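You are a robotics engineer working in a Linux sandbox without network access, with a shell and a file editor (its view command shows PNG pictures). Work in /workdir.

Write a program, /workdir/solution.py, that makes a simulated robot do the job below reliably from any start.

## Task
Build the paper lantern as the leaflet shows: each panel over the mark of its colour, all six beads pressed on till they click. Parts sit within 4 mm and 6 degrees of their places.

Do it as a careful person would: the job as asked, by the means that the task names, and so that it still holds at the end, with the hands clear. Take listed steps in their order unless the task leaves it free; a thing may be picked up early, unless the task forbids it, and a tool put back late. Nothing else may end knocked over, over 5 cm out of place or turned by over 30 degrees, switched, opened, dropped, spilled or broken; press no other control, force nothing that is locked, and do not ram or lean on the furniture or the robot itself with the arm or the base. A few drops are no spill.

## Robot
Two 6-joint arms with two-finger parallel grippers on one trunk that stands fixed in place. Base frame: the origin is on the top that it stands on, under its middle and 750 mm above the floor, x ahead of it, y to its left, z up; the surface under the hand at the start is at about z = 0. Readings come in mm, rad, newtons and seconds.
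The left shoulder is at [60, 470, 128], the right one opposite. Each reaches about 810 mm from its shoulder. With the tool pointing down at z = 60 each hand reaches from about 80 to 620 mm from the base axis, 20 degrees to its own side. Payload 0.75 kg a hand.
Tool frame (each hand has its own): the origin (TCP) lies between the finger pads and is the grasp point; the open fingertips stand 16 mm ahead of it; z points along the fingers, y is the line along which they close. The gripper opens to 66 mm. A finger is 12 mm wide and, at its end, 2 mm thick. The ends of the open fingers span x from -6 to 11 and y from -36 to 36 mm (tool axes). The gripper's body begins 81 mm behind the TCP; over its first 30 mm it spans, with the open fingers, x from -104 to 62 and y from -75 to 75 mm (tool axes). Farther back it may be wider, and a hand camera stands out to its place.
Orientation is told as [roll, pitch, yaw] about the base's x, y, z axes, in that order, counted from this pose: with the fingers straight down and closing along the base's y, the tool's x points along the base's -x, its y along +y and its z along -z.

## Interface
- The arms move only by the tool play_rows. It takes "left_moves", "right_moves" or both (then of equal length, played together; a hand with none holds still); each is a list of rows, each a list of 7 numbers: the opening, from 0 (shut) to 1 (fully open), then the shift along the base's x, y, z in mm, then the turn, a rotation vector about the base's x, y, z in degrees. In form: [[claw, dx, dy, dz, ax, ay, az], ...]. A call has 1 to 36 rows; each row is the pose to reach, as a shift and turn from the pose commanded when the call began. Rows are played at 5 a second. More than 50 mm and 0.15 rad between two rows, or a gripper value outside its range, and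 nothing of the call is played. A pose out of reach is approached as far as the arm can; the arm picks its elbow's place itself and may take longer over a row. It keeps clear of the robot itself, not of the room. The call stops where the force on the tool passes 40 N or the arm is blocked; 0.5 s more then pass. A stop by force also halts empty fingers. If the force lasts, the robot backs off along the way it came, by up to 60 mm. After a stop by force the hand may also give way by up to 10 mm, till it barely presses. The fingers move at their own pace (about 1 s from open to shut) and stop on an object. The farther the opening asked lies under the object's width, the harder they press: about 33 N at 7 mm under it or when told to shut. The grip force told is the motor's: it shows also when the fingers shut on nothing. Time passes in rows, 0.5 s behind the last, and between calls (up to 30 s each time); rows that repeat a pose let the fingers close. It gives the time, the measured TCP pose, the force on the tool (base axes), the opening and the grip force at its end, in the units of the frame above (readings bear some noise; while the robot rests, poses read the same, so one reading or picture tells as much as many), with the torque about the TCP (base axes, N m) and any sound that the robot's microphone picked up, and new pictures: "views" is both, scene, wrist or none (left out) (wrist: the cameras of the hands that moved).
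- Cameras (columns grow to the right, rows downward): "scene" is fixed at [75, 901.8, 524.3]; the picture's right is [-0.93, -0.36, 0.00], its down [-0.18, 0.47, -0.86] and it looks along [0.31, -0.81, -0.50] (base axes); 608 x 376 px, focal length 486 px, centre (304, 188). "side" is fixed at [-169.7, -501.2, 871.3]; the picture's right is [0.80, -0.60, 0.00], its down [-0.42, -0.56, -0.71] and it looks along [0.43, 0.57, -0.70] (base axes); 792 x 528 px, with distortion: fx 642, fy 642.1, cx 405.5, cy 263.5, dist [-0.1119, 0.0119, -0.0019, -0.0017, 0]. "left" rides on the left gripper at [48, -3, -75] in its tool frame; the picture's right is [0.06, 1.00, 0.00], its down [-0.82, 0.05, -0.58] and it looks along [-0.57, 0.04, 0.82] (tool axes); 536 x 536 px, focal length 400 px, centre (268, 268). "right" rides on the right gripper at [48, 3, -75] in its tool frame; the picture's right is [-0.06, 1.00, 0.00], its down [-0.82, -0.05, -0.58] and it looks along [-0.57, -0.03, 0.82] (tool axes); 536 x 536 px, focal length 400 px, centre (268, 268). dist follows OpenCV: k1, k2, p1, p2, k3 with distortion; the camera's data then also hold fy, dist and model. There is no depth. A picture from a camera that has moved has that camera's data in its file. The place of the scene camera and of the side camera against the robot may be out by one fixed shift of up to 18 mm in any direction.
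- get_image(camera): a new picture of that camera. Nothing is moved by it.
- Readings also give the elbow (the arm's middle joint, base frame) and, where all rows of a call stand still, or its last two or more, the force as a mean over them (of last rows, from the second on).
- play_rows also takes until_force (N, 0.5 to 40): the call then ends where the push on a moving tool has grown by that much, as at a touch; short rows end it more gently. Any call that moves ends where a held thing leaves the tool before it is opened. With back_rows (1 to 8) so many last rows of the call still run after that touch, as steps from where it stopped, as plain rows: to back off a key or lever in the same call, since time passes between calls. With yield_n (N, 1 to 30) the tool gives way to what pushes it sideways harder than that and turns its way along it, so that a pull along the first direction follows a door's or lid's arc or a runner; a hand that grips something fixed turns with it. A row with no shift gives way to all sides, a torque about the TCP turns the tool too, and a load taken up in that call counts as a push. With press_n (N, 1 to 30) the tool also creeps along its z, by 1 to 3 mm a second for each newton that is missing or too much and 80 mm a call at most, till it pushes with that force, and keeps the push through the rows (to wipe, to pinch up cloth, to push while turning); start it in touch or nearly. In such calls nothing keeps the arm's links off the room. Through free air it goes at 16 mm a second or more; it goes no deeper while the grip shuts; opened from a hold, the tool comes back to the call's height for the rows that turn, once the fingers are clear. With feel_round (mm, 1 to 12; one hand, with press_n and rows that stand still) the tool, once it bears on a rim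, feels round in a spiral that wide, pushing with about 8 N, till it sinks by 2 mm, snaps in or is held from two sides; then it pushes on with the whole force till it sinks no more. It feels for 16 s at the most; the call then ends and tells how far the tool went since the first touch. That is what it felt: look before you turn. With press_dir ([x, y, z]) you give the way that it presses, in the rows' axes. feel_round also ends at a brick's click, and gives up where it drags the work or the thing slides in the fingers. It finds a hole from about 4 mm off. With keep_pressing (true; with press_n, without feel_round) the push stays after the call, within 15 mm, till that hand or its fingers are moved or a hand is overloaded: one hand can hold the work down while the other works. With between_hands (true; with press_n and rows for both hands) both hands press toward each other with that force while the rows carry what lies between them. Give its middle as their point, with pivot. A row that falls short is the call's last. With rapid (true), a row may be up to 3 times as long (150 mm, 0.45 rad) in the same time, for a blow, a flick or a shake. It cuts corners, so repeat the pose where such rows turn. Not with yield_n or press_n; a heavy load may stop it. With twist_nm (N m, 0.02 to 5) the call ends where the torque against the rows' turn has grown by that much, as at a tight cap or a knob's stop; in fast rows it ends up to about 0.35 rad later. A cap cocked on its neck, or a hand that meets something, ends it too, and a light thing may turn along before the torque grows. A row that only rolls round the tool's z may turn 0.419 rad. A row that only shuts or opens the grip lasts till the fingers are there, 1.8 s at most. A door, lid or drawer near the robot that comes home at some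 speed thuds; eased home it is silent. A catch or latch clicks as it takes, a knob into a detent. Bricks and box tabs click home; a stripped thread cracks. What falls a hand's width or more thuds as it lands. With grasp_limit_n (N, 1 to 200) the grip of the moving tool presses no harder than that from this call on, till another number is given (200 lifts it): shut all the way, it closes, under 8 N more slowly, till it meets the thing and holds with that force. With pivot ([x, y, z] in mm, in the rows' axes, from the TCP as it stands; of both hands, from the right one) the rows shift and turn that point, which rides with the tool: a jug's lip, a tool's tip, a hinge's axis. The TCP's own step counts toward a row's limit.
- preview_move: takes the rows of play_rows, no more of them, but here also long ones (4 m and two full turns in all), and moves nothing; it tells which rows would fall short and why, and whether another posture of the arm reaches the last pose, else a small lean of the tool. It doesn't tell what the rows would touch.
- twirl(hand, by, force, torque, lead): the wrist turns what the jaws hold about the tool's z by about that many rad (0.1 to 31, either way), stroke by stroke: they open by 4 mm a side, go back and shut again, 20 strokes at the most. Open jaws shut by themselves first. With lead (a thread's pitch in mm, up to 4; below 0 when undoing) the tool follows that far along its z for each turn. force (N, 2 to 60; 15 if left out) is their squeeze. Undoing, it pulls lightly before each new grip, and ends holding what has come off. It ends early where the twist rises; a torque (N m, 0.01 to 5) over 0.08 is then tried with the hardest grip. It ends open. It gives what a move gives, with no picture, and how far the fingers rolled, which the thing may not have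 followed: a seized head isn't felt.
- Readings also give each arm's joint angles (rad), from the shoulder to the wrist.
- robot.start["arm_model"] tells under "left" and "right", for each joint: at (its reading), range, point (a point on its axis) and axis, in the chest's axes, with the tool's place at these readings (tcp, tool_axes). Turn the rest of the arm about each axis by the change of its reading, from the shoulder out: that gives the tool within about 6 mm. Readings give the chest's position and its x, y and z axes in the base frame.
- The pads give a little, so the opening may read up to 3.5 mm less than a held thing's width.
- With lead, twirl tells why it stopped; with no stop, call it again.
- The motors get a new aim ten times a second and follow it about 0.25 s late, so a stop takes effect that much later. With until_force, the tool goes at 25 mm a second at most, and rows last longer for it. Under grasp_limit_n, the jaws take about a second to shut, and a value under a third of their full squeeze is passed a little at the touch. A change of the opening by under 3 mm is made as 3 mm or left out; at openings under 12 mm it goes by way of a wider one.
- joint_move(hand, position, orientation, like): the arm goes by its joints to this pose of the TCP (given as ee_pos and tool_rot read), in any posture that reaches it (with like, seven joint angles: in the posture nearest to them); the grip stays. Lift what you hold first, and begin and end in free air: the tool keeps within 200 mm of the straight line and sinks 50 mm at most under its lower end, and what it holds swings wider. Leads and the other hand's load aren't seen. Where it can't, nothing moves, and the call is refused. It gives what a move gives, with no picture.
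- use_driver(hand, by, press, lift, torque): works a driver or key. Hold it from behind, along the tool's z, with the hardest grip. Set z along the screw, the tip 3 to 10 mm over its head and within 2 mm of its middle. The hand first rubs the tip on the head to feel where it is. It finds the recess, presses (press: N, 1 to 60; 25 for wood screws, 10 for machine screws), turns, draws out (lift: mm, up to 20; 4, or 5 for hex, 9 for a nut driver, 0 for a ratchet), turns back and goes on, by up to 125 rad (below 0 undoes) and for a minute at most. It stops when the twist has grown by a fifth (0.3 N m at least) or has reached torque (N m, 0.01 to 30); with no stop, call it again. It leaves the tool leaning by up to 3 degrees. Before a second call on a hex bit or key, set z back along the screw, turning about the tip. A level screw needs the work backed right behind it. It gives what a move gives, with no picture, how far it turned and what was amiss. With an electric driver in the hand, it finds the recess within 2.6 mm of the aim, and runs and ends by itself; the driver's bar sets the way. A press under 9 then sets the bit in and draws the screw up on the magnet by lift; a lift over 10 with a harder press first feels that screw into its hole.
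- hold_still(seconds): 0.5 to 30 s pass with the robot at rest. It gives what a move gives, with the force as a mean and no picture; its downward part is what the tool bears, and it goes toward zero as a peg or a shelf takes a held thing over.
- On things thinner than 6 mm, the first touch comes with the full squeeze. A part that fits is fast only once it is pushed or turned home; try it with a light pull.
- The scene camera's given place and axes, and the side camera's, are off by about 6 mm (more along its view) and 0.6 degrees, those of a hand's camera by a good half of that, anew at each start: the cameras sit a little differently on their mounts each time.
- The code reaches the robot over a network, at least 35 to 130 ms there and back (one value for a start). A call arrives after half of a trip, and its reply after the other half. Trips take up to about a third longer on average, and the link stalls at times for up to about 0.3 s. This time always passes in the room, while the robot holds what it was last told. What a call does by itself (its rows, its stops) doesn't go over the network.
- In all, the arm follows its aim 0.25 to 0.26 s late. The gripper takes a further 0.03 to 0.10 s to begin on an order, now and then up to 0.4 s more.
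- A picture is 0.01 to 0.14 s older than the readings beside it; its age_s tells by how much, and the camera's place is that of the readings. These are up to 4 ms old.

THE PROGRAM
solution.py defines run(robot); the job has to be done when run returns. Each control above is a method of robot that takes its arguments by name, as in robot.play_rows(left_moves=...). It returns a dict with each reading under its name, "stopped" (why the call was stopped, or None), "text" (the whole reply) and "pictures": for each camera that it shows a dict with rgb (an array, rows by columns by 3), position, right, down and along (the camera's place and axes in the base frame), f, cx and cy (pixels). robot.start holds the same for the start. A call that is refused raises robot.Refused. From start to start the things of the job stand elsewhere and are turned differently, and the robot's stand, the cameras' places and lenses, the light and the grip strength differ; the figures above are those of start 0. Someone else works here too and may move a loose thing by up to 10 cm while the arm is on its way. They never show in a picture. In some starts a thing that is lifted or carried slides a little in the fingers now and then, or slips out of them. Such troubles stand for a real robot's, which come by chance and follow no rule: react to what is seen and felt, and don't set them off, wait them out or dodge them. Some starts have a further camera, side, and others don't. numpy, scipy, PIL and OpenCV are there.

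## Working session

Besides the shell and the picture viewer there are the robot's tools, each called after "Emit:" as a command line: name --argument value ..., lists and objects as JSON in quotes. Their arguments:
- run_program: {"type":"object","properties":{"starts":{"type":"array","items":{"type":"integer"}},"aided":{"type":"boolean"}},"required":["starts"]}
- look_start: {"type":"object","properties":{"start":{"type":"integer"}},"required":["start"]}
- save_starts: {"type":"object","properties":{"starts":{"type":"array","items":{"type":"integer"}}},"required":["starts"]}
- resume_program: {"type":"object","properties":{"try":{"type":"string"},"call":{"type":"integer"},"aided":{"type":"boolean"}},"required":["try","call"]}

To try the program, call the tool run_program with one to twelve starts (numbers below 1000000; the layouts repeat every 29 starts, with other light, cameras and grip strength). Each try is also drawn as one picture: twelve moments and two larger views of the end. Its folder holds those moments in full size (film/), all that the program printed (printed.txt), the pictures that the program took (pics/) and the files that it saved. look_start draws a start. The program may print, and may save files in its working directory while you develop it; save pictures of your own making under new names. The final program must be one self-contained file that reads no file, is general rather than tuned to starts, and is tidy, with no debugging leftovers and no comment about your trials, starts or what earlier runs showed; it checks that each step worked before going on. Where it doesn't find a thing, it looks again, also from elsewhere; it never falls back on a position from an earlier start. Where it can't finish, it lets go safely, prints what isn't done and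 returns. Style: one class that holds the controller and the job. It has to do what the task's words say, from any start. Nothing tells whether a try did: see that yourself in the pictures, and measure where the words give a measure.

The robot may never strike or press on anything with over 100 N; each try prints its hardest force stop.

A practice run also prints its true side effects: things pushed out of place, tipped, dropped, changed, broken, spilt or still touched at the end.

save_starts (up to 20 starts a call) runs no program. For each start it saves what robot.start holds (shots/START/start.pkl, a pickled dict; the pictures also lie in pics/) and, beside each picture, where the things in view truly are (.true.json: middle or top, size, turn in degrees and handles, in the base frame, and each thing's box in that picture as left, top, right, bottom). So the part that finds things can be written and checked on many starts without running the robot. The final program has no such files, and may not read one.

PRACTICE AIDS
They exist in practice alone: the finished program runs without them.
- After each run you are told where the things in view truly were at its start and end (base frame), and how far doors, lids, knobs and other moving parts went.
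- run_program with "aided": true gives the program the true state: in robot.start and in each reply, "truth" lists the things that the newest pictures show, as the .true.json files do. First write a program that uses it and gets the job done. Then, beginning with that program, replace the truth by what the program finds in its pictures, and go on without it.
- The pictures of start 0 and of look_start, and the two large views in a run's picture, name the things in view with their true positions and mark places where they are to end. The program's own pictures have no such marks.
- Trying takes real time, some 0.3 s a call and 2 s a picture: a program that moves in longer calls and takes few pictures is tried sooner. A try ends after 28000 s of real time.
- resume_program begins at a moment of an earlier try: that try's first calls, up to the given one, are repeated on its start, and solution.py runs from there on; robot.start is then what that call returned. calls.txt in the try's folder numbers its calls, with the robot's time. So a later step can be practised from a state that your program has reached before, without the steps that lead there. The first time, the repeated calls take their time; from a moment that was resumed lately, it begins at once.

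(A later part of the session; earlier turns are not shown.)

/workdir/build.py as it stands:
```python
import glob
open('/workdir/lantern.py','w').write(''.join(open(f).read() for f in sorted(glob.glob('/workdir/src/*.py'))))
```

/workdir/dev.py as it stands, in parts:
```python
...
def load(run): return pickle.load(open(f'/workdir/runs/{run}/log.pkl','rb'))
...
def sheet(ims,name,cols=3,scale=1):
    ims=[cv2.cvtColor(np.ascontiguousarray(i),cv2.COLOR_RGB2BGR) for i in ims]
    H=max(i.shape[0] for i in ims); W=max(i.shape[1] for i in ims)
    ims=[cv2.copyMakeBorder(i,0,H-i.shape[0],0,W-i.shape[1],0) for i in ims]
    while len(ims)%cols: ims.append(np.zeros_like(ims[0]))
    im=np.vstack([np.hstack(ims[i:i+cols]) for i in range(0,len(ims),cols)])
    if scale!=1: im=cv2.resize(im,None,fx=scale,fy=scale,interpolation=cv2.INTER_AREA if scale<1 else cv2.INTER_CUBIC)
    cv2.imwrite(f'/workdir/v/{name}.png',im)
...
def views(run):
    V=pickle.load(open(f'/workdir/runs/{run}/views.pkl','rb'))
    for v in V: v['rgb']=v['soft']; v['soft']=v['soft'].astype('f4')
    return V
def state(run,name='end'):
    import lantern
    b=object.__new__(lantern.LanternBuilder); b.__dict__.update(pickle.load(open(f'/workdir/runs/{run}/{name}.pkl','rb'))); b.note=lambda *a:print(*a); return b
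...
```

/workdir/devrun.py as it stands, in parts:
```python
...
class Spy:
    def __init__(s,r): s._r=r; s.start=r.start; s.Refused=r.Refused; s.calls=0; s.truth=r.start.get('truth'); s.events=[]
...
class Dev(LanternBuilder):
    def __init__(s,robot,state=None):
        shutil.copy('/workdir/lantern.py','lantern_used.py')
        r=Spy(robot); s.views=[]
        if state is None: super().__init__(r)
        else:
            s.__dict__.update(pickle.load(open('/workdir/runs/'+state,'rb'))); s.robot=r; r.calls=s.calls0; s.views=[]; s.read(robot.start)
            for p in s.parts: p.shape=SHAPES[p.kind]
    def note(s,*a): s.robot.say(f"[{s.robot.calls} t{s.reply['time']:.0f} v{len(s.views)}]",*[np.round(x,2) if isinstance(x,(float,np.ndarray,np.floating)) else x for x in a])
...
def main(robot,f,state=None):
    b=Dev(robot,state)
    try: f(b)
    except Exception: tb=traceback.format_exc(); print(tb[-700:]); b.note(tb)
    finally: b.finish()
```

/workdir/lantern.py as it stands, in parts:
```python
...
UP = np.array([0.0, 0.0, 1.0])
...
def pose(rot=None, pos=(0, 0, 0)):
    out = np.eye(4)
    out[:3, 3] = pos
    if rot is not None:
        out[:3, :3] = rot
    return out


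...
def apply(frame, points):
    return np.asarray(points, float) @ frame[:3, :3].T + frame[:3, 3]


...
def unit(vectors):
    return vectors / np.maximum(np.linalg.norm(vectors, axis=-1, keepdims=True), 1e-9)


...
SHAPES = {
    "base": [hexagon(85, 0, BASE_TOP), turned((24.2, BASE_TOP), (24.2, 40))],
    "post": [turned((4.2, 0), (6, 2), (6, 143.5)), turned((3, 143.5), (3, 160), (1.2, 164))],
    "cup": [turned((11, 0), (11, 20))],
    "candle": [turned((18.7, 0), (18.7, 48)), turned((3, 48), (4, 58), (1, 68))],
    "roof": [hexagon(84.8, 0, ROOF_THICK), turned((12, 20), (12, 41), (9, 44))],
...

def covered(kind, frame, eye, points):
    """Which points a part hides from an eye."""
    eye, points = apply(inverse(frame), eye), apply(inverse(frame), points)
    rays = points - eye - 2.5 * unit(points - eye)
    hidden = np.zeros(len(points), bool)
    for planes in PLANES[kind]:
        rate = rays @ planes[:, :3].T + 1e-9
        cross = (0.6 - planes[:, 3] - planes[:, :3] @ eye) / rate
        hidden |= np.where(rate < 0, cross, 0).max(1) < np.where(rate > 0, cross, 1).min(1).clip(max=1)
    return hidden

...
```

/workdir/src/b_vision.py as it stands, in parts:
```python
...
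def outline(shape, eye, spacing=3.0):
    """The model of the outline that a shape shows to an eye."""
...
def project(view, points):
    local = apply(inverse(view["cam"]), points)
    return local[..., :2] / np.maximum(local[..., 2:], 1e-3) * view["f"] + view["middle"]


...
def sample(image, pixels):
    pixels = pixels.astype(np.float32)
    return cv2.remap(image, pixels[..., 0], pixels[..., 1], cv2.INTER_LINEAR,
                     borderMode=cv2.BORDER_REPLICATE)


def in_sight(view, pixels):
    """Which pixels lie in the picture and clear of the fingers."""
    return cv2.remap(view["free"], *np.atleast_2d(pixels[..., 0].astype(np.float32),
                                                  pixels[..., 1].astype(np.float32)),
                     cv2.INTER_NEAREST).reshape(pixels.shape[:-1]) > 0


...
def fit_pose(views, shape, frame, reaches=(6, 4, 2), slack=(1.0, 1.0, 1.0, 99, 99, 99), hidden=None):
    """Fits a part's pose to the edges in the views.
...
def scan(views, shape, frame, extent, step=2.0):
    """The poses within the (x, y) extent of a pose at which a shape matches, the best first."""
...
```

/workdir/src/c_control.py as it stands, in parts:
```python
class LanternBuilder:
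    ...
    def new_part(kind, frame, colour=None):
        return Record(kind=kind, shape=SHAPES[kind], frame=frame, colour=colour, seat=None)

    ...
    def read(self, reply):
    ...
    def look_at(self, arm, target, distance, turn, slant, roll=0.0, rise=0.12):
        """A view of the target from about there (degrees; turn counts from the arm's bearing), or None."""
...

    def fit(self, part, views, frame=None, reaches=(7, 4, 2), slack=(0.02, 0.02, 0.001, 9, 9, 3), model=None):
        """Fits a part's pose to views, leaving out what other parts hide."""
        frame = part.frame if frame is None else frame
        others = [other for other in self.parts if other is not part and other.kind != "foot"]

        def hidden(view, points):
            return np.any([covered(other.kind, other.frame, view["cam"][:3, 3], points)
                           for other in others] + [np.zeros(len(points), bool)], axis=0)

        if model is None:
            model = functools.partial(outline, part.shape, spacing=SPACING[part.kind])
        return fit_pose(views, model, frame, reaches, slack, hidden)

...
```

Emit:
run_program --starts '[8,12,17,25,4,20]' --aided true

```text
start 8: the program ran to its end; ended at 105 s after 64 calls; force stops 0; side effects: none; picture: runs/014_start8/film.png
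truly, at the start (base frame, mm): lantern base middle [280.0, 165.0, 20.0], turned -83.0 degrees; bamboo post middle [470.0, 505.0, 90.0], turned -90.0 degrees; bamboo post middle [470.0, 430.0, 90.0], turned -90.0 degrees; bamboo post middle [470.0, 355.0, 90.0], turned -90.0 degrees; bamboo post middle [410.0, 505.0, 90.0], turned -90.0 degrees; bamboo post middle [410.0, 430.0, 90.0], turned -90.0 degrees; bamboo post middle [410.0, 355.0, 90.0], turned -90.0 degrees; battery candle middle [256.0, 355.0, 42.0], turned -167.0 degrees; lantern roof middle [181.0, -109.0, 30.0], turned 174.0 degrees; red lantern panel middle [474.0, -77.0, 84.0], turned -93.0 degrees; yellow lantern panel middle [428.0, -75.0, 84.0], turned -93.0 degrees; green lantern panel middle [383.0, -73.0, 84.0], turned -93.0 degrees; red lantern panel middle [424.0, -165.0, 84.0], turned -93.0 degrees; yellow lantern panel middle [378.0, -163.0, 84.0], turned -93.0 degrees; green lantern panel middle [470.0, -167.0, 84.0], turned -93.0 degrees; gold bead middle [316.0, 572.0, 9.0], turned -57.0 degrees
truly, at the end (base frame, mm): lantern base middle [280.0, 165.0, 20.0], turned -83.0 degrees; bamboo post middle [470.0, 505.0, 90.0], turned -90.0 degrees; bamboo post middle [470.0, 430.0, 90.0], turned -90.0 degrees; bamboo post middle [470.0, 355.0, 90.0], turned -90.0 degrees; bamboo post middle [410.0, 505.0, 90.0], turned -90.0 degrees; bamboo post middle [410.0, 430.0, 90.0], turned -90.0 degrees; bamboo post middle [410.0, 355.0, 90.0], turned -90.0 degrees; battery candle middle [256.0, 355.0, 42.0], turned -167.0 degrees; lantern roof middle [181.0, -109.0, 30.0], turned 174.0 degrees; red lantern panel middle [474.0, -77.0, 84.0], turned -93.0 degrees; yellow lantern panel middle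 [428.0, -75.0, 84.0], turned -93.0 degrees; green lantern panel middle [383.0, -73.0, 84.0], turned -93.0 degrees; red lantern panel middle [424.0, -165.0, 84.0], turned -93.0 degrees; yellow lantern panel middle [378.0, -163.0, 84.0], turned -93.0 degrees; green lantern panel middle [470.0, -167.0, 84.0], turned -93.0 degrees; gold bead middle [316.0, 572.0, 9.0], turned -57.0 degrees

start 12: the program ran to its end; ended at 112 s after 64 calls; force stops 0; side effects: none; picture: runs/014_start12/film.png
truly, at the start (base frame, mm): lantern base middle [295.0, 192.0, 20.0], turned -88.0 degrees; bamboo post middle [470.0, 505.0, 90.0], turned -90.0 degrees; bamboo post middle [470.0, 430.0, 90.0], turned -90.0 degrees; bamboo post middle [470.0, 355.0, 90.0], turned -90.0 degrees; bamboo post middle [410.0, 505.0, 90.0], turned -90.0 degrees; bamboo post middle [410.0, 430.0, 90.0], turned -90.0 degrees; bamboo post middle [410.0, 355.0, 90.0], turned -90.0 degrees; battery candle middle [290.0, 438.0, 42.0], turned -21.0 degrees; lantern roof middle [224.0, -154.0, 30.0], turned 170.0 degrees; red lantern panel middle [481.0, -59.0, 84.0], turned -88.0 degrees; yellow lantern panel middle [435.0, -60.0, 84.0], turned -88.0 degrees; green lantern panel middle [389.0, -62.0, 84.0], turned -88.0 degrees; red lantern panel middle [438.0, -150.0, 84.0], turned -88.0 degrees; yellow lantern panel middle [392.0, -152.0, 84.0], turned -88.0 degrees; green lantern panel middle [484.0, -149.0, 84.0], turned -88.0 degrees; gold bead middle [177.0, 513.0, 9.0], turned 95.0 degrees
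truly, at the end (base frame, mm): lantern base middle [295.0, 192.0, 20.0], turned -88.0 degrees; bamboo post middle [470.0, 505.0, 90.0], turned -90.0 degrees; bamboo post middle [470.0, 430.0, 90.0], turned -90.0 degrees; bamboo post middle [470.0, 355.0, 90.0], turned -90.0 degrees; bamboo post middle [410.0, 505.0, 90.0], turned -90.0 degrees; bamboo post middle [410.0, 430.0, 90.0], turned -90.0 degrees; bamboo post middle [410.0, 355.0, 90.0], turned -90.0 degrees; battery candle middle [290.0, 438.0, 42.0], turned -21.0 degrees; lantern roof middle [224.0, -154.0, 30.0], turned 170.0 degrees; red lantern panel middle [481.0, -59.0, 84.0], turned -88.0 degrees; yellow lantern panel middle [435.0, -60.0, 84.0], turned -88.0 degrees; green lantern panel middle [389.0, -62.0, 84.0], turned -88.0 degrees; red lantern panel middle [438.0, -150.0, 84.0], turned -88.0 degrees; yellow lantern panel middle [392.0, -152.0, 84.0], turned -88.0 degrees; green lantern panel middle [484.0, -149.0, 84.0], turned -88.0 degrees; gold bead middle [177.0, 513.0, 9.0], turned 95.0 degrees

start 17: the program ran to its end; ended at 109 s after 64 calls; force stops 0; side effects: none; picture: runs/014_start17/film.png
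truly, at the start (base frame, mm): lantern base middle [218.0, 223.0, 20.0], turned -104.0 degrees; bamboo post middle [462.0, 553.0, 90.0], turned -92.0 degrees; bamboo post middle [460.0, 479.0, 90.0], turned -92.0 degrees; bamboo post middle [458.0, 404.0, 90.0], turned -92.0 degrees; bamboo post middle [403.0, 555.0, 90.0], turned -92.0 degrees; bamboo post middle [400.0, 480.0, 90.0], turned -92.0 degrees; bamboo post middle [398.0, 405.0, 90.0], turned -92.0 degrees; battery candle middle [282.0, 654.0, 19.0], turned -175.0 degrees; lantern roof middle [207.0, -63.0, 30.0], turned -98.0 degrees; red lantern panel middle [483.0, -14.0, 84.0], turned -92.0 degrees; yellow lantern panel middle [437.0, -13.0, 84.0], turned -92.0 degrees; green lantern panel middle [391.0, -12.0, 84.0], turned -92.0 degrees; red lantern panel middle [434.0, -103.0, 84.0], turned -92.0 degrees; yellow lantern panel middle [388.0, -102.0, 84.0], turned -92.0 degrees; green lantern panel middle [480.0, -104.0, 84.0], turned -92.0 degrees; gold bead middle [223.0, 396.0, 18.0], turned 102.0 degrees
truly, at the end (base frame, mm): lantern base middle [218.0, 223.0, 20.0], turned -104.0 degrees; bamboo post middle [462.0, 553.0, 90.0], turned -92.0 degrees; bamboo post middle [460.0, 479.0, 90.0], turned -92.0 degrees; bamboo post middle [458.0, 404.0, 90.0], turned -92.0 degrees; bamboo post middle [403.0, 555.0, 90.0], turned -92.0 degrees; bamboo post middle [400.0, 480.0, 90.0], turned -92.0 degrees; bamboo post middle [398.0, 405.0, 90.0], turned -92.0 degrees; battery candle middle [282.0, 654.0, 19.0], turned -175.0 degrees; lantern roof middle [207.0, -63.0, 30.0], turned -98.0 degrees; red lantern panel middle [483.0, -14.0, 84.0], turned -92.0 degrees; yellow lantern panel middle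 [437.0, -13.0, 84.0], turned -92.0 degrees; green lantern panel middle [391.0, -12.0, 84.0], turned -92.0 degrees; red lantern panel middle [434.0, -103.0, 84.0], turned -92.0 degrees; yellow lantern panel middle [388.0, -102.0, 84.0], turned -92.0 degrees; green lantern panel middle [480.0, -104.0, 84.0], turned -92.0 degrees; gold bead middle [223.0, 396.0, 18.0], turned 102.0 degrees

start 25: the program ran to its end; ended at 2 s after 4 calls; force stops 0; side effects: none; picture: runs/014_start25/film.png
truly, at the start (base frame, mm): lantern base middle [225.0, 229.0, 20.0], turned -168.0 degrees; bamboo post middle [470.0, 555.0, 90.0], turned -90.0 degrees; bamboo post middle [470.0, 480.0, 90.0], turned -90.0 degrees; bamboo post middle [470.0, 405.0, 90.0], turned -90.0 degrees; bamboo post middle [410.0, 555.0, 90.0], turned -90.0 degrees; bamboo post middle [410.0, 480.0, 90.0], turned -90.0 degrees; bamboo post middle [410.0, 405.0, 90.0], turned -90.0 degrees; battery candle middle [254.0, 614.0, 37.0], turned 103.0 degrees; lantern roof middle [225.0, -105.0, 30.0], turned 31.0 degrees; red lantern panel middle [462.0, 1.0, 84.0], turned -84.0 degrees; yellow lantern panel middle [416.0, -3.0, 84.0], turned -84.0 degrees; green lantern panel middle [370.0, -8.0, 84.0], turned -84.0 degrees; red lantern panel middle [425.0, -93.0, 84.0], turned -84.0 degrees; yellow lantern panel middle [379.0, -97.0, 84.0], turned -84.0 degrees; green lantern panel middle [471.0, -88.0, 84.0], turned -84.0 degrees; gold bead middle [312.0, 615.0, 10.0], turned -71.0 degrees
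truly, at the end (base frame, mm): lantern base middle [225.0, 229.0, 20.0], turned -168.0 degrees; bamboo post middle [470.0, 555.0, 90.0], turned -90.0 degrees; bamboo post middle [470.0, 480.0, 90.0], turned -90.0 degrees; bamboo post middle [470.0, 405.0, 90.0], turned -90.0 degrees; bamboo post middle [410.0, 555.0, 90.0], turned -90.0 degrees; bamboo post middle [410.0, 480.0, 90.0], turned -90.0 degrees; bamboo post middle [410.0, 405.0, 90.0], turned -90.0 degrees; battery candle middle [254.0, 614.0, 37.0], turned 103.0 degrees; lantern roof middle [225.0, -105.0, 30.0], turned 31.0 degrees; red lantern panel middle [462.0, 1.0, 84.0], turned -84.0 degrees; yellow lantern panel middle [416.0, -3.0, 84.0], turned -84.0 degrees; green lantern panel middle [370.0, -8.0, 84.0], turned -84.0 degrees; red lantern panel middle [425.0, -93.0, 84.0], turned -84.0 degrees; yellow lantern panel middle [379.0, -97.0, 84.0], turned -84.0 degrees; green lantern panel middle [471.0, -88.0, 84.0], turned -84.0 degrees; gold bead middle [312.0, 615.0, 10.0], turned -71.0 degrees
Traceback (most recent call last):
  File "/workdir/devrun.py", line 38, in main
    try: f(b)
         ~^^^
  File "solution.py", line 10, in job
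    if b.tool(R)[1,3]>-200: b.go(R,tool_pose((250,-250,290),.8))
                            ~~~~^^^^^^^^^^^^^^^^^^^^^^^^^^^^^^^^
  File "/workdir/lantern.py", line 710, in go
    raise RuntimeError("no clear way")
RuntimeError: no clear way

start 4: the program ran to its end; ended at 107 s after 64 calls; force stops 0; side effects: none; picture: runs/014_start4/film.png
truly, at the start (base frame, mm): lantern base middle [221.0, 70.0, 20.0], turned 11.0 degrees; bamboo post middle [470.0, 455.0, 90.0], turned -90.0 degrees; bamboo post middle [470.0, 380.0, 90.0], turned -90.0 degrees; bamboo post middle [470.0, 305.0, 90.0], turned -90.0 degrees; bamboo post middle [410.0, 455.0, 90.0], turned -90.0 degrees; bamboo post middle [410.0, 380.0, 90.0], turned -90.0 degrees; bamboo post middle [410.0, 305.0, 90.0], turned -90.0 degrees; battery candle middle [210.0, 282.0, 42.0], turned -98.0 degrees; lantern roof middle [253.0, -251.0, 30.0], turned 85.0 degrees; red lantern panel middle [469.0, -122.0, 84.0], turned -89.0 degrees; yellow lantern panel middle [423.0, -122.0, 84.0], turned -89.0 degrees; green lantern panel middle [377.0, -123.0, 84.0], turned -89.0 degrees; red lantern panel middle [424.0, -212.0, 84.0], turned -89.0 degrees; yellow lantern panel middle [378.0, -213.0, 84.0], turned -89.0 degrees; green lantern panel middle [470.0, -212.0, 84.0], turned -89.0 degrees; gold bead middle [362.0, 474.0, 18.0], turned -166.0 degrees
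truly, at the end (base frame, mm): lantern base middle [221.0, 70.0, 20.0], turned 11.0 degrees; bamboo post middle [470.0, 455.0, 90.0], turned -90.0 degrees; bamboo post middle [470.0, 380.0, 90.0], turned -90.0 degrees; bamboo post middle [470.0, 305.0, 90.0], turned -90.0 degrees; bamboo post middle [410.0, 455.0, 90.0], turned -90.0 degrees; bamboo post middle [410.0, 380.0, 90.0], turned -90.0 degrees; bamboo post middle [410.0, 305.0, 90.0], turned -90.0 degrees; battery candle middle [210.0, 282.0, 42.0], turned -98.0 degrees; lantern roof middle [253.0, -251.0, 30.0], turned 85.0 degrees; red lantern panel middle [469.0, -122.0, 84.0], turned -89.0 degrees; yellow lantern panel middle [423.0, -122.0, 84.0], turned -89.0 degrees; green lantern panel middle [377.0, -123.0, 84.0], turned -89.0 degrees; red lantern panel middle [424.0, -212.0, 84.0], turned -89.0 degrees; yellow lantern panel middle [378.0, -213.0, 84.0], turned -89.0 degrees; green lantern panel middle [470.0, -212.0, 84.0], turned -89.0 degrees; gold bead middle [362.0, 474.0, 18.0], turned -166.0 degrees

start 20: the program ran to its end; ended at 107 s after 64 calls; force stops 0; side effects: none; picture: runs/014_start20/film.png
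truly, at the start (base frame, mm): lantern base middle [261.0, 172.0, 20.0], turned 81.0 degrees; bamboo post middle [470.0, 505.0, 90.0], turned -90.0 degrees; bamboo post middle [470.0, 430.0, 90.0], turned -90.0 degrees; bamboo post middle [470.0, 355.0, 90.0], turned -90.0 degrees; bamboo post middle [410.0, 505.0, 90.0], turned -90.0 degrees; bamboo post middle [410.0, 430.0, 90.0], turned -90.0 degrees; bamboo post middle [410.0, 355.0, 90.0], turned -90.0 degrees; battery candle middle [210.0, 407.0, 42.0], turned 163.0 degrees; lantern roof middle [281.0, -124.0, 30.0], turned -91.0 degrees; red lantern panel middle [486.0, -84.0, 84.0], turned -91.0 degrees; yellow lantern panel middle [440.0, -82.0, 84.0], turned -91.0 degrees; green lantern panel middle [394.0, -81.0, 84.0], turned -91.0 degrees; red lantern panel middle [438.0, -172.0, 84.0], turned -91.0 degrees; yellow lantern panel middle [392.0, -171.0, 84.0], turned -91.0 degrees; green lantern panel middle [484.0, -173.0, 84.0], turned -91.0 degrees; gold bead middle [306.0, 559.0, 9.0], turned 173.0 degrees
truly, at the end (base frame, mm): lantern base middle [261.0, 172.0, 20.0], turned 81.0 degrees; bamboo post middle [470.0, 505.0, 90.0], turned -90.0 degrees; bamboo post middle [470.0, 430.0, 90.0], turned -90.0 degrees; bamboo post middle [470.0, 355.0, 90.0], turned -90.0 degrees; bamboo post middle [410.0, 505.0, 90.0], turned -90.0 degrees; bamboo post middle [410.0, 430.0, 90.0], turned -90.0 degrees; bamboo post middle [410.0, 355.0, 90.0], turned -90.0 degrees; battery candle middle [210.0, 407.0, 42.0], turned 163.0 degrees; lantern roof middle [281.0, -124.0, 30.0], turned -91.0 degrees; red lantern panel middle [486.0, -84.0, 84.0], turned -91.0 degrees; yellow lantern panel middle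 [440.0, -82.0, 84.0], turned -91.0 degrees; green lantern panel middle [394.0, -81.0, 84.0], turned -91.0 degrees; red lantern panel middle [438.0, -172.0, 84.0], turned -91.0 degrees; yellow lantern panel middle [392.0, -171.0, 84.0], turned -91.0 degrees; green lantern panel middle [484.0, -173.0, 84.0], turned -91.0 degrees; gold bead middle [306.0, 559.0, 9.0], turned 173.0 degrees
```

```bash
cd /workdir
for s in 8 17 4; do grep -v ' base ' runs/014_start$s/dbg.txt | cut -c1-130 | head -13; done; python3 -c "
from dev import *
ims=[]
for s in (8,12,17,20):
    V=views('014_start%d'%s); ims+=[v['rgb'][:400] for v in V if v.get('tag')=='board']
sheet(ims,'s1',5,0.72)
"
```

```text
[21 t31 v10] [287.18 161.34   0.  ] [ 0.    0.05  0.34  1.47 -3.68 -0.48] [ 1.05 -0.24 -1.08]
[40 t61 v19] Rbase [-14.69  17.62  12.19]
[42 t64 v20] Rbase [1.83 3.92 2.44]
[44 t70 v21] Rbase [ 0.51  0.29 -0.07]
[46 t73 v22] roof [0. 0. 0.] 0.75
[48 t76 v23] roof [-0.32 -1.45 -1.37] 0.09
[50 t79 v24] roof [-0.39 -0.27 -0.11] 0.09
[52 t82 v25] roof [-0.03 -0.3   0.13] 0.08
[54 t87 v26] roof [1.2  0.12 0.15] 0.1
[56 t93 v27] roof [-0.44  0.85  0.1 ] 0.11
[56 t93 v27] [ 191.52 -108.12    6.87] [ 0.29 -0.11] [-1.11 -0.14 -0.36  4.44 -2.45  0.3 ] [ 2.01 -2.34 -0.21]
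[64 t104 v31] CHECKPOINT end
[21 t31 v10] [217.66 221.04  -0.  ] [ 0.   -0.35  0.47  1.33 -1.09  1.08] [-2.25  0.94  1.75]
[40 t64 v19] Rbase [ 4.38 -3.8  -9.83]
[42 t68 v20] Rbase [-4.68  1.11 -1.15]
[44 t74 v21] Rbase [ 0.43 -0.14  0.38]
[46 t78 v22] roof [0. 0. 0.] 0.67
[48 t81 v23] roof [0.85 0.67 0.6 ] 0.07
[50 t83 v24] roof [-0.06  0.16  0.01] 0.07
[52 t86 v25] roof [0.24 0.01 0.41] 0.1
[54 t91 v26] roof [0.27 0.19 0.28] 0.1
[56 t97 v27] roof [-0.34  0.25 -0.51] 0.09
[56 t97 v27] [207.35 -65.78   7.46] [ 0.19 -0.02] [ 0.42  0.36 -0.18 -2.43  0.56 -0.01] [ 3.04 -3.55  2.23]
[64 t109 v31] CHECKPOINT end
[21 t33 v10] [229.42  72.13   0.  ] [-0.    0.09 -0.43 -1.17 -1.61 -0.85] [ 1.08 -1.63  2.01]
[40 t63 v19] Rbase [8.87 7.18 2.86]
[42 t66 v20] Rbase [-7.16 -1.38 -1.61]
[44 t72 v21] Rbase [ 1.9  -0.49 -0.26]
[46 t76 v22] roof [0. 0. 0.] 0.71
[48 t78 v23] roof [-0.57  2.11  0.02] 0.08
[50 t81 v24] roof [0.61 0.61 0.64] 0.09
[52 t84 v25] roof [-0.02  0.47  0.19] 0.09
[54 t89 v26] roof [-0.05  0.5  -0.34] 0.09
[56 t94 v27] no roof
[56 t94 v27] [ 258.44 -249.99    6.24] [0.46 0.06] [-1.29  0.03 -0.09  2.69 -1.25  1.31] [-2.85 -0.05 -0.07]
[64 t107 v31] CHECKPOINT end
```

View /workdir/v/s1.png

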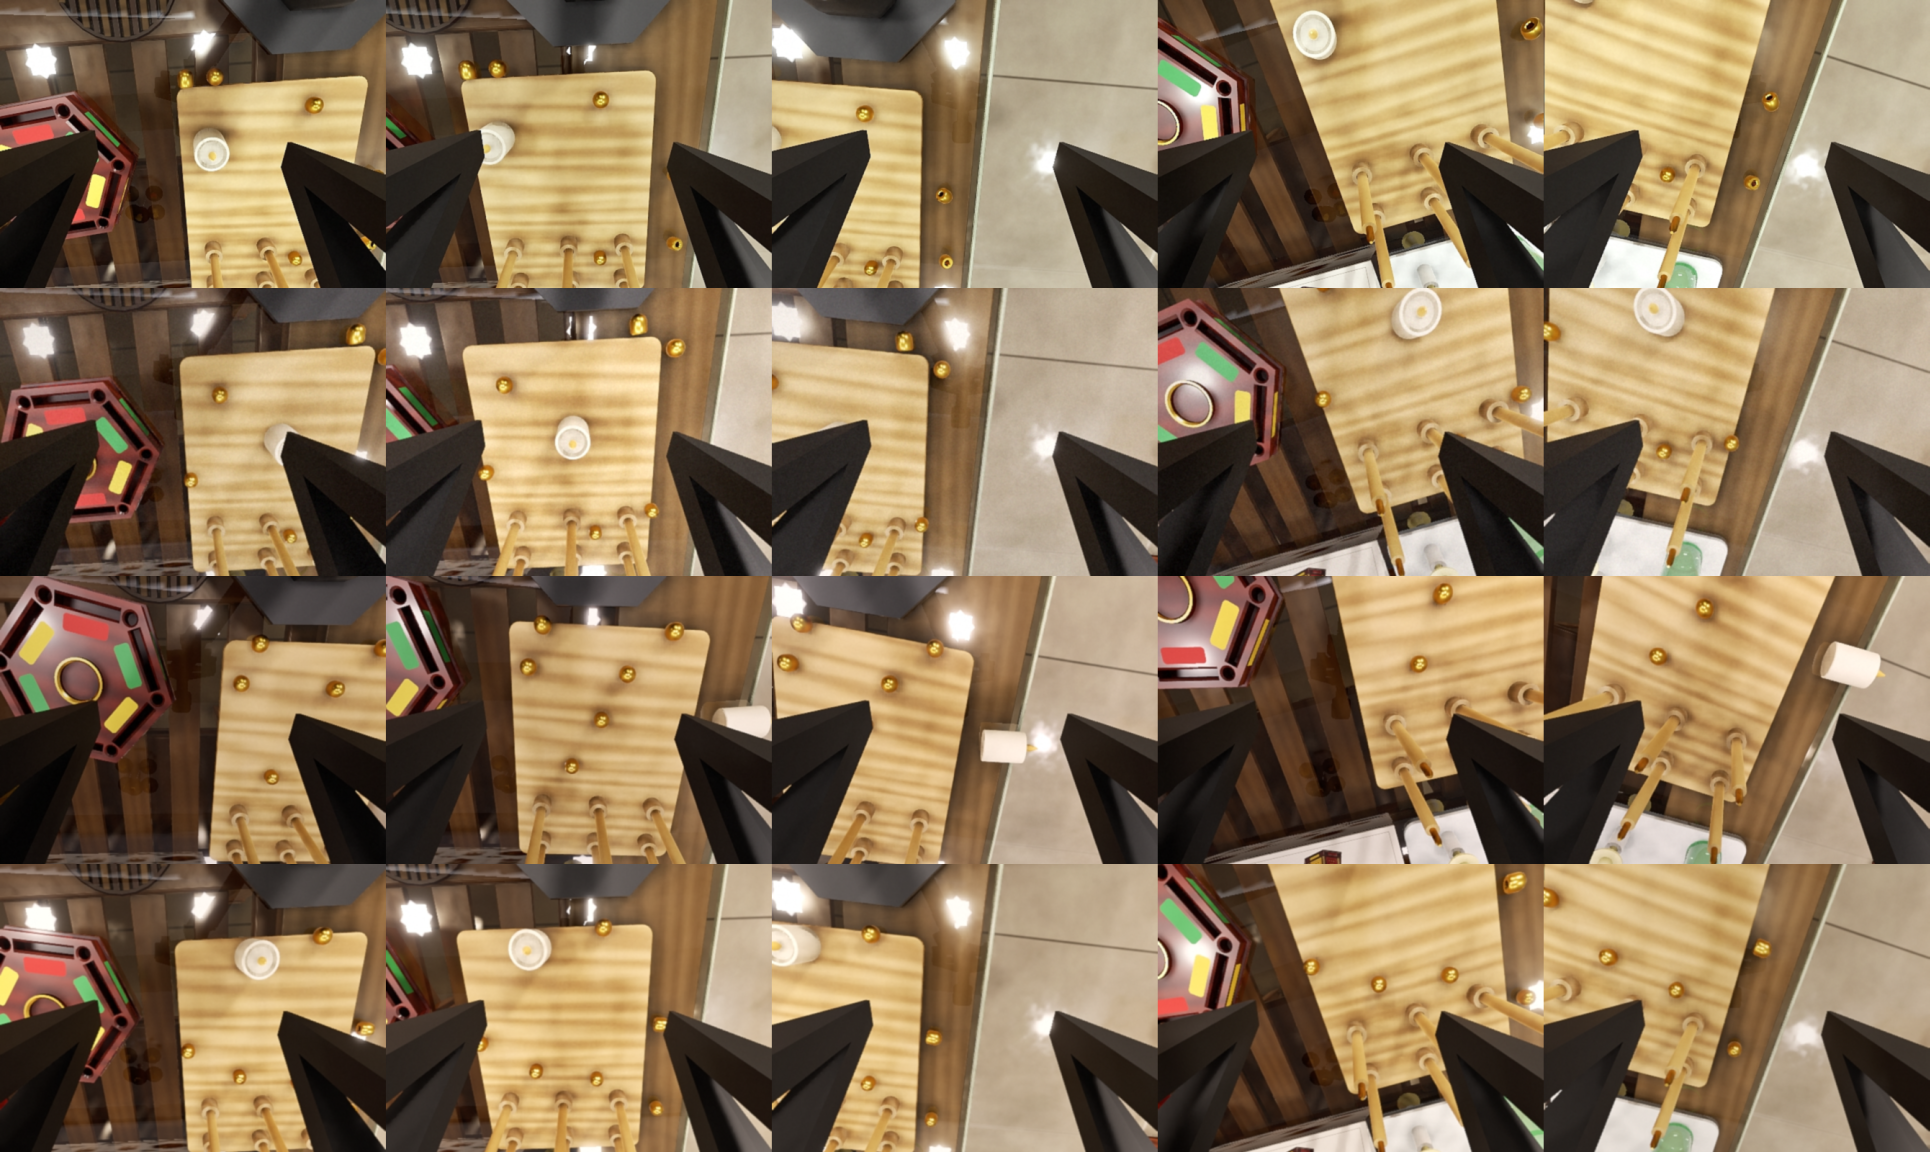

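```bash
cd /workdir; python3 - <<'E'
s=open('src/b_vision.py').read()
s+='''

def likeness(view, kind):
    """How much each pixel has the gold of a bead or the white of the candle."""
    hue, saturation, value = cv2.split(cv2.cvtColor(view["soft"] / 255, cv2.COLOR_RGB2HSV))
    if kind == "bead":
        return (np.clip((saturation - 0.55) / 0.25, 0, 1) * np.clip((value - 0.2) / 0.2, 0, 1)
                * (np.abs(hue - 40) < 20)).astype(np.float32)
    return np.clip((0.3 - saturation) / 0.12, 0, 1) * np.clip((value - 0.55) / 0.3, 0, 1)


def spots(view, image, middle, extent, radius, hidden):
    """Places level with middle where the image is high over the radius and low around, the best first."""
    step = radius / 6
    grid = np.stack(np.meshgrid(*(np.arange(-reach, reach, step) for reach in extent), [0]), -1)[:, :, 0] + middle
    pixels = project(view, grid)
    shown = in_sight(view, pixels)
    shown[shown] = ~hidden(view, grid[shown])
    shown = shown.astype(np.float32)
    spread = np.hypot(*np.mgrid[-12:13, -12:13])
    means = []
    for ring in (spread < 5.5, (spread > 8.5) & (spread < 12)):
        total, weight = (cv2.filter2D(layer, -1, (ring / ring.sum()).astype(np.float32))
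                         for layer in (sample(image, pixels) * shown, shown))
        means.append(np.where(weight > 0.6, total / np.maximum(weight, 0.6), np.nan))
    score = np.nan_to_num(means[0] - means[1])
    peaks = (score == cv2.dilate(score, np.ones((13, 13)))) & (score > 0.2)
    return sorted(zip(score[peaks], grid[peaks]), key=lambda spot: -spot[0])
'''
open('src/b_vision.py','w').write(s)
s=open('src/c_control.py').read()
s=s.replace('''        others = [other for other in self.parts if other is not part and other.kind != "foot"]

        def hidden(view, points):
            return np.any([covered(other.kind, other.frame, view["cam"][:3, 3], points)
                           for other in others] + [np.zeros(len(points), bool)], axis=0)

''','').replace("return fit_pose(views, model, frame, reaches, slack, hidden)","return fit_pose(views, model, frame, reaches, slack, functools.partial(self.hidden, but=part))")
s=s.replace('''    def fit(self, part''','''    def hidden(self, view, points, but=None):
        """Which points the known parts hide in this view."""
        eye, hidden = view["cam"][:3, 3], np.zeros(len(points), bool)
        rays = unit(points - eye)
        for part in self.parts:
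            centre, reach = BOUNDS[part.kind]
            near = np.linalg.norm(np.cross(apply(part.frame, centre) - eye, rays), axis=1) < reach
            if part is not but and near.any():
                hidden[near] |= covered(part.kind, part.frame, eye, points[near])
        return hidden

    def fit(self, part''')
open('src/c_control.py','w').write(s)
s=open('src/a_head.py').read()
s=s.replace('''

def covered(''','''BOUNDS = {kind: (UP * shape[-1][:, 2].max() / 2,
                 np.linalg.norm(np.vstack(shape) - UP * shape[-1][:, 2].max() / 2, axis=1).max() + 1)
          for kind, shape in SHAPES.items()}


def covered(''')
open('src/a_head.py','w').write(s)
E
python3 build.py; cat > t1.py <<'E'
from dev import *
from lantern import *
import time
for st in (8,12,17,20,4):
    V=views('014_start%d'%st); b=state('014_start%d'%st)
    vs=[v for v in V if v.get('tag')=='posts']
    F=scan(vs,functools.partial(outline,SHAPES['post'],spacing=8),pose(None,(430,430,8)),(100,160)); G=[]
    for s,f in F[:14]:
        g,sh,n,_=fit_pose(vs,lambda e:outline(SHAPES['post'],e),f,(4,2),(.02,.02,.001,9,9,3)); G.append((sh,g))
    out=[]
    for sh,g in sorted(G,key=lambda x:-x[0]):
        P=[p for p in b.parts if p.kind=='post']
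        if all(np.linalg.norm(p.frame[:3,3]-g[:3,3])>20 for p in P):
            out.append(round(sh,2))
            if len(P)<6: b.parts+= [b.new_part('post',g),b.new_part('cup',g)]
    print(st,out)
    vs=[v for v in V if v.get('tag')=='board']
    for kind,r,z in (('bead',9,14),('candle',19,35)):
        t=time.time(); C=[]
        for v in vs:
            for s,p in spots(v,likeness(v,kind),np.array([310,450,z]),(220,260),r,b.hidden):
                for c in C:
                    if np.linalg.norm(c[0]-p)<1.3*r: c[1].append(round(float(s),2)); break
                else: C.append((p,[round(float(s),2)]))
        print(' ',kind,'%.1f'%(time.time()-t),[(p[:2].round().astype(int).tolist(),s) for p,s in sorted(C,key=lambda c:-max(c[1]))[:8 if kind=='bead' else 4]])
E
python3 t1.py
```

```text
8 [0.72, 0.72, 0.7, 0.62, 0.62, 0.62, 0.52, 0.42, 0.36, 0.35, 0.33, 0.27]
  bead 0.8 [([438, 468], [0.78, 0.73, 0.72, 0.76]), ([228, 472], [0.78, 0.75, 0.73]), ([190, 361], [0.75, 0.74]), ([423, 571], [0.63, 0.66, 0.72]), ([326, 568], [0.63, 0.55, 0.71]), ([190, 328], [0.61, 0.57]), ([356, 280], [0.4]), ([351, 238], [0.33])]
  candle 0.2 [([270, 355], [0.9, 0.96, 0.93]), ([470, 573], [0.92]), ([166, 409], [0.88]), ([160, 573], [0.84])]
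12 [0.68, 0.67, 0.63, 0.62, 0.6, 0.51, 0.4, 0.35, 0.28, 0.22]
  bead 0.7 [([330, 330], [0.63, 0.5, 0.63, 0.78]), ([423, 468], [0.68, 0.75, 0.68]), ([225, 367], [0.72, 0.69]), ([392, 542], [0.66, 0.6, 0.72, 0.62]), ([194, 556], [0.6, 0.54]), ([192, 542], [0.56]), ([171, 508], [0.5, 0.46, 0.53]), ([418, 319], [0.34])]
  candle 0.2 [([467, 580], [0.98]), ([277, 437], [0.63, 0.91, 0.93, 0.92]), ([476, 466], [0.88]), ([179, 288], [0.86])]
17 [0.71, 0.63, 0.61, 0.6, 0.59, 0.48, 0.4, 0.37]
  bead 1.0 [([232, 504], [0.81, 0.74, 0.74]), ([225, 396], [0.75, 0.71, 0.73]), ([282, 478], [0.68, 0.75, 0.74]), ([192, 547], [0.74, 0.68, 0.61]), ([184, 414], [0.71, 0.74, 0.33]), ([342, 440], [0.69, 0.68, 0.71, 0.72]), ([399, 542], [0.33, 0.22, 0.39, 0.21]), ([398, 466], [0.3, 0.35, 0.21])]
  candle 0.2 [([163, 576], [0.86]), ([274, 633], [0.55, 0.77, 0.81]), ([483, 466], [0.79]), ([473, 576], [0.77])]
20 [0.62, 0.6, 0.59, 0.56, 0.51, 0.47, 0.41]
  bead 0.7 [([315, 325], [0.65, 0.56, 0.86]), ([416, 552], [0.7, 0.67, 0.48, 0.67]), ([372, 470], [0.66, 0.68, 0.7, 0.67]), ([357, 391], [0.65, 0.64, 0.64, 0.67]), ([189, 480], [0.63, 0.66, 0.62]), ([296, 541], [0.61, 0.62, 0.62]), ([297, 556], [0.51, 0.46]), ([212, 262], [0.43])]
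  candle 0.3 [([470, 570], [0.93]), ([483, 459], [0.9]), ([207, 412], [0.88, 0.88, 0.75]), ([172, 291], [0.86])]
4 [0.69, 0.68, 0.66, 0.64, 0.56, 0.51, 0.4]
  bead 0.9 [([268, 348], [0.73, 0.66, 0.68]), ([291, 312], [0.71, 0.69]), ([219, 372], [0.71, 0.64, 0.68]), ([255, 460], [0.65, 0.67, 0.44, 0.55]), ([366, 476], [0.63, 0.66, 0.63, 0.61]), ([322, 248], [0.51]), ([183, 460], [0.5, 0.48]), ([354, 252], [0.49])]
  candle 0.3 [([220, 285], [0.94, 0.71, 0.88]), ([169, 405], [0.86]), ([274, 215], [0.84]), ([179, 291], [0.75])]
```

```bash
cd /workdir; python3 - <<'E'
s=open('src/b_vision.py').read()
i=s.index('def spots(')
s=s[:i]+'''def spots(views, kind, middle, extent, radius, hidden):
    """Places level with middle that have the kind's colour over the radius and not around, the best first."""
    grid = np.stack(np.meshgrid(*(np.arange(-reach, reach, radius / 6) for reach in extent), [0]), -1)
    grid = grid[:, :, 0] + middle
    spread = np.hypot(*np.mgrid[-12:13, -12:13])
    scores = []
    for view in views:
        pixels = project(view, grid)
        shown = in_sight(view, pixels)
        shown[shown] = ~hidden(view, grid[shown])
        shown, means = shown.astype(np.float32), []
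        for ring in (spread < 5.5, (spread > 8.5) & (spread < 12)):
            total, weight = (cv2.filter2D(layer, -1, (ring / ring.sum()).astype(np.float32))
                             for layer in (sample(likeness(view, kind), pixels) * shown, shown))
            means.append(np.where(weight > 0.5, total / np.maximum(weight, 0.5), np.nan))
        scores.append(means[0] - means[1])
    score = np.nansum(scores, 0) / (np.isfinite(scores).sum(0) + 0.3)
    peaks = (score == cv2.dilate(score, np.ones((13, 13)))) & (score > 0.15)
    return sorted(zip(score[peaks], grid[peaks]), key=lambda spot: -spot[0])
'''
open('src/b_vision.py','w').write(s)
s=open('devrun.py').read()
s=s.replace("""        if state is None: super().__init__(r)""","""        if state is None and robot.start['time']>0:
            import glob,os
            for f in sorted(glob.glob('/workdir/runs/*/*.pkl'),reverse=True):
                if os.path.basename(f) in('views.pkl','log.pkl') or f<'/workdir/runs/014': continue
                d=pickle.load(open(f,'rb'))['reply']
                if abs(d['time']-robot.start['time'])<.3 and np.allclose(d['left_ee_pos'],robot.start['left_ee_pos'],atol=.4) and np.allclose(d['right_ee_pos'],robot.start['right_ee_pos'],atol=.4): state=f[14:]; break
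            assert state,'no checkpoint'
        if state is None: super().__init__(r)""")
open('devrun.py','w').write(s)
s=open('t1.py').read()
i=s.index("        t=time.time(); C=[]")
s=s[:i]+"""        print(' ',kind,[(p[:2].round().astype(int).tolist(),round(float(s),2)) for s,p in spots(vs,kind,np.array([310,450,z]),(220,260),r,b.hidden)[:8 if kind=='bead' else 4]])
"""
open('t1.py','w').write(s)
E
python3 build.py; python3 t1.py
cat > solution.py <<'E'
import sys; sys.path.insert(0,'/workdir')
from devrun import *
import dev
def job(b):
    L,R=b.left,b.right
    import os
    run=[r for r in ('014_start8','014_start12','014_start17','014_start20') if np.allclose(dev.state(r).base.frame,b.base.frame)][0]
    V=dev.views(run)
    vs=[v for v in V if v.get('tag')=='posts']
    F=scan(vs,functools.partial(outline,SHAPES['post'],spacing=8),pose(None,(430,430,8)),(100,160)); G=[]
    for s,f in F[:14]:
        g,sh,n,_=fit_pose(vs,lambda e:outline(SHAPES['post'],e),f,(4,2),(.02,.02,.001,9,9,3)); G.append((sh,g))
    for sh,g in sorted(G,key=lambda x:-x[0]):
        P=[p for p in b.parts if p.kind=='post']
        if len(P)<6 and all(np.linalg.norm(p.frame[:3,3]-g[:3,3])>20 for p in P): b.parts+= [b.new_part('post',g),b.new_part('cup',g)]
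    vs=[v for v in V if v.get('tag')=='board']
    c=spots(vs,'candle',np.array([310,450,35]),(220,260),19,b.hidden)[0][1]
    B=spots(vs,'bead',np.array([310,450,14]),(220,260),9,b.hidden)[:6]
    b.parts.append(b.new_part('candle',pose(None,c*(1,1,0)+8*UP))); b.floors['left']=30
    for kind,p,d in [('candle',c,200)]+[('bead',p,150) for s,p in B]:
        for t,s in((0,12),(-60,42),(60,42)):
            v=b.look_at(L,p,d,t,s)
            if v: b.views[-1].update(tag=kind,spot=p)
            else: b.note('no view',p,t,s)
def run(robot): main(robot,job)
E
```

```text
8 [0.72, 0.72, 0.7, 0.62, 0.62, 0.62, 0.52, 0.42, 0.36, 0.35, 0.33, 0.27]
  bead [([228, 474], 0.68), ([441, 469], 0.67), ([192, 362], 0.64), ([424, 571], 0.59), ([326, 566], 0.55), ([190, 330], 0.51), ([351, 236], 0.26), ([411, 422], 0.24)]
  candle [([267, 352], 0.83), ([280, 190], 0.42), ([160, 190], 0.41), ([182, 288], 0.34)]
12 [0.68, 0.67, 0.63, 0.62, 0.6, 0.51, 0.4, 0.35, 0.28, 0.22]
  bead [([424, 468], 0.63), ([225, 367], 0.61), ([330, 330], 0.6), ([393, 544], 0.58), ([194, 556], 0.48), ([170, 516], 0.38), ([396, 430], 0.24), ([327, 272], 0.2)]
  candle [([283, 443], 0.83), ([527, 510], 0.55), ([527, 557], 0.53), ([270, 219], 0.52)]
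17 [0.71, 0.63, 0.61, 0.6, 0.59, 0.48, 0.4, 0.37]
  bead [([231, 505], 0.67), ([284, 478], 0.63), ([189, 550], 0.63), ([342, 442], 0.63), ([224, 396], 0.63), ([183, 414], 0.52), ([406, 542], 0.34), ([399, 469], 0.31)]
  candle [([283, 640], 0.65), ([470, 576], 0.58), ([486, 459], 0.49), ([163, 576], 0.37)]
20 [0.62, 0.6, 0.59, 0.56, 0.51, 0.47, 0.41]
  bead [([316, 325], 0.61), ([374, 470], 0.61), ([357, 391], 0.58), ([189, 481], 0.57), ([424, 554], 0.4), ([316, 235], 0.34), ([298, 542], 0.3), ([399, 420], 0.29)]
  candle [([207, 405], 0.75), ([483, 456], 0.65), ([527, 266], 0.54), ([163, 190], 0.48)]
4 [0.69, 0.68, 0.66, 0.64, 0.56, 0.51, 0.4]
  bead [([219, 373], 0.66), ([268, 348], 0.63), ([292, 310], 0.58), ([368, 478], 0.57), ([255, 462], 0.55), ([183, 466], 0.35), ([322, 248], 0.22), ([354, 252], 0.21)]
  candle [([220, 279], 0.76), ([274, 215], 0.65), ([160, 190], 0.43), ([464, 573], 0.33)]
```

Emit:
resume_program --try "014_start8" --call 64 --aided true

```text
start 8: the program crashed; ended at 105 s after 0 calls; force stops 0; side effects: none; picture: runs/015_start8/film.png
truly, at the start (base frame, mm): lantern base middle [280.0, 165.0, 20.0], turned -83.0 degrees; bamboo post middle [470.0, 505.0, 90.0], turned -90.0 degrees; bamboo post middle [470.0, 430.0, 90.0], turned -90.0 degrees; bamboo post middle [470.0, 355.0, 90.0], turned -90.0 degrees; bamboo post middle [410.0, 505.0, 90.0], turned -90.0 degrees; bamboo post middle [410.0, 430.0, 90.0], turned -90.0 degrees; bamboo post middle [410.0, 355.0, 90.0], turned -90.0 degrees; battery candle middle [256.0, 355.0, 42.0], turned -167.0 degrees; lantern roof middle [181.0, -109.0, 30.0], turned 174.0 degrees; red lantern panel middle [474.0, -77.0, 84.0], turned -93.0 degrees; yellow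 lantern panel middle [428.0, -75.0, 84.0], turned -93.0 degrees; green lantern panel middle [383.0, -73.0, 84.0], turned -93.0 degrees; red lantern panel middle [424.0, -165.0, 84.0], turned -93.0 degrees; yellow lantern panel middle [378.0, -163.0, 84.0], turned -93.0 degrees; green lantern panel middle [470.0, -167.0, 84.0], turned -93.0 degrees; gold bead middle [316.0, 572.0, 9.0], turned -57.0 degrees
truly, at the end (base frame, mm): lantern base middle [280.0, 165.0, 20.0], turned -83.0 degrees; bamboo post middle [470.0, 505.0, 90.0], turned -90.0 degrees; bamboo post middle [470.0, 430.0, 90.0], turned -90.0 degrees; bamboo post middle [470.0, 355.0, 90.0], turned -90.0 degrees; bamboo post middle [410.0, 505.0, 90.0], turned -90.0 degrees; bamboo post middle [410.0, 430.0, 90.0], turned -90.0 degrees; bamboo post middle [410.0, 355.0, 90.0], turned -90.0 degrees; battery candle middle [256.0, 355.0, 42.0], turned -167.0 degrees; lantern roof middle [181.0, -109.0, 30.0], turned 174.0 degrees; red lantern panel middle [474.0, -77.0, 84.0], turned -93.0 degrees; yellow lantern panel middle [428.0, -75.0, 84.0], turned -93.0 degrees; green lantern panel middle [383.0, -73.0, 84.0], turned -93.0 degrees; red lantern panel middle [424.0, -165.0, 84.0], turned -93.0 degrees; yellow lantern panel middle [378.0, -163.0, 84.0], turned -93.0 degrees; green lantern panel middle [470.0, -167.0, 84.0], turned -93.0 degrees; gold bead middle [316.0, 572.0, 9.0], turned -57.0 degrees
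Traceback (most recent call last):
  File "solution.py", line 25, in run
    def run(robot): main(robot,job)
                    ~~~~^^^^^^^^^^^
  File "/workdir/devrun.py", line 44, in main
    b=Dev(robot,state)
  File "/workdir/devrun.py", line 29, in __init__
    assert state,'no checkpoint'
           ^^^^^
AssertionError: no checkpoint
```

Emit:
resume_program --try "014_start17" --call 64 --aided true

```text
start 17: the program ran to its end; ended at 203 s after 42 calls; force stops 0; side effects: none; picture: runs/016_start17/film.png
truly, at the start (base frame, mm): lantern base middle [218.0, 223.0, 20.0], turned -104.0 degrees; bamboo post middle [462.0, 553.0, 90.0], turned -92.0 degrees; bamboo post middle [460.0, 479.0, 90.0], turned -92.0 degrees; bamboo post middle [458.0, 404.0, 90.0], turned -92.0 degrees; bamboo post middle [403.0, 555.0, 90.0], turned -92.0 degrees; bamboo post middle [400.0, 480.0, 90.0], turned -92.0 degrees; bamboo post middle [398.0, 405.0, 90.0], turned -92.0 degrees; battery candle middle [282.0, 654.0, 19.0], turned -175.0 degrees; lantern roof middle [207.0, -63.0, 30.0], turned -98.0 degrees; red lantern panel middle [483.0, -14.0, 84.0], turned -92.0 degrees; yellow lantern panel middle [437.0, -13.0, 84.0], turned -92.0 degrees; green lantern panel middle [391.0, -12.0, 84.0], turned -92.0 degrees; red lantern panel middle [434.0, -103.0, 84.0], turned -92.0 degrees; yellow lantern panel middle [388.0, -102.0, 84.0], turned -92.0 degrees; green lantern panel middle [480.0, -104.0, 84.0], turned -92.0 degrees; gold bead middle [223.0, 396.0, 18.0], turned 102.0 degrees
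truly, at the end (base frame, mm): lantern base middle [218.0, 223.0, 20.0], turned -104.0 degrees; bamboo post middle [462.0, 553.0, 90.0], turned -92.0 degrees; bamboo post middle [460.0, 479.0, 90.0], turned -92.0 degrees; bamboo post middle [458.0, 404.0, 90.0], turned -92.0 degrees; bamboo post middle [403.0, 555.0, 90.0], turned -92.0 degrees; bamboo post middle [400.0, 480.0, 90.0], turned -92.0 degrees; bamboo post middle [398.0, 405.0, 90.0], turned -92.0 degrees; battery candle middle [282.0, 654.0, 19.0], turned -175.0 degrees; lantern roof middle [207.0, -63.0, 30.0], turned -98.0 degrees; red lantern panel middle [483.0, -14.0, 84.0], turned -92.0 degrees; yellow lantern panel middle [437.0, -13.0, 84.0], turned -92.0 degrees; green lantern panel middle [391.0, -12.0, 84.0], turned -92.0 degrees; red lantern panel middle [434.0, -103.0, 84.0], turned -92.0 degrees; yellow lantern panel middle [388.0, -102.0, 84.0], turned -92.0 degrees; green lantern panel middle [480.0, -104.0, 84.0], turned -92.0 degrees; gold bead middle [223.0, 396.0, 18.0], turned 102.0 degrees
```

Emit:
resume_program --try "014_start20" --call 64 --aided true

```text
start 20: the program ran to its end; ended at 203 s after 42 calls; force stops 0; side effects: none; picture: runs/017_start20/film.png
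truly, at the start (base frame, mm): lantern base middle [261.0, 172.0, 20.0], turned 81.0 degrees; bamboo post middle [470.0, 505.0, 90.0], turned -90.0 degrees; bamboo post middle [470.0, 430.0, 90.0], turned -90.0 degrees; bamboo post middle [470.0, 355.0, 90.0], turned -90.0 degrees; bamboo post middle [410.0, 505.0, 90.0], turned -90.0 degrees; bamboo post middle [410.0, 430.0, 90.0], turned -90.0 degrees; bamboo post middle [410.0, 355.0, 90.0], turned -90.0 degrees; battery candle middle [210.0, 407.0, 42.0], turned 163.0 degrees; lantern roof middle [281.0, -124.0, 30.0], turned -91.0 degrees; red lantern panel middle [486.0, -84.0, 84.0], turned -91.0 degrees; yellow lantern panel middle [440.0, -82.0, 84.0], turned -91.0 degrees; green lantern panel middle [394.0, -81.0, 84.0], turned -91.0 degrees; red lantern panel middle [438.0, -172.0, 84.0], turned -91.0 degrees; yellow lantern panel middle [392.0, -171.0, 84.0], turned -91.0 degrees; green lantern panel middle [484.0, -173.0, 84.0], turned -91.0 degrees; gold bead middle [306.0, 559.0, 9.0], turned 173.0 degrees
truly, at the end (base frame, mm): lantern base middle [261.0, 172.0, 20.0], turned 81.0 degrees; bamboo post middle [492.0, 511.0, 90.0], turned -93.0 degrees; bamboo post middle [487.0, 436.0, 90.0], turned -93.0 degrees; bamboo post middle [483.0, 361.0, 90.0], turned -93.0 degrees; bamboo post middle [437.0, 518.0, 90.0], turned -95.0 degrees; bamboo post middle [428.0, 440.0, 90.0], turned -93.0 degrees; bamboo post middle [423.0, 365.0, 90.0], turned -94.0 degrees; battery candle middle [225.0, 427.0, 42.0], turned 160.0 degrees; lantern roof middle [281.0, -124.0, 30.0], turned -91.0 degrees; red lantern panel middle [486.0, -84.0, 84.0], turned -91.0 degrees; yellow lantern panel middle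 [440.0, -82.0, 84.0], turned -91.0 degrees; green lantern panel middle [394.0, -81.0, 84.0], turned -91.0 degrees; red lantern panel middle [438.0, -172.0, 84.0], turned -91.0 degrees; yellow lantern panel middle [392.0, -171.0, 84.0], turned -91.0 degrees; green lantern panel middle [484.0, -173.0, 84.0], turned -91.0 degrees; gold bead middle [309.0, 567.0, 9.0], turned 174.0 degrees
```

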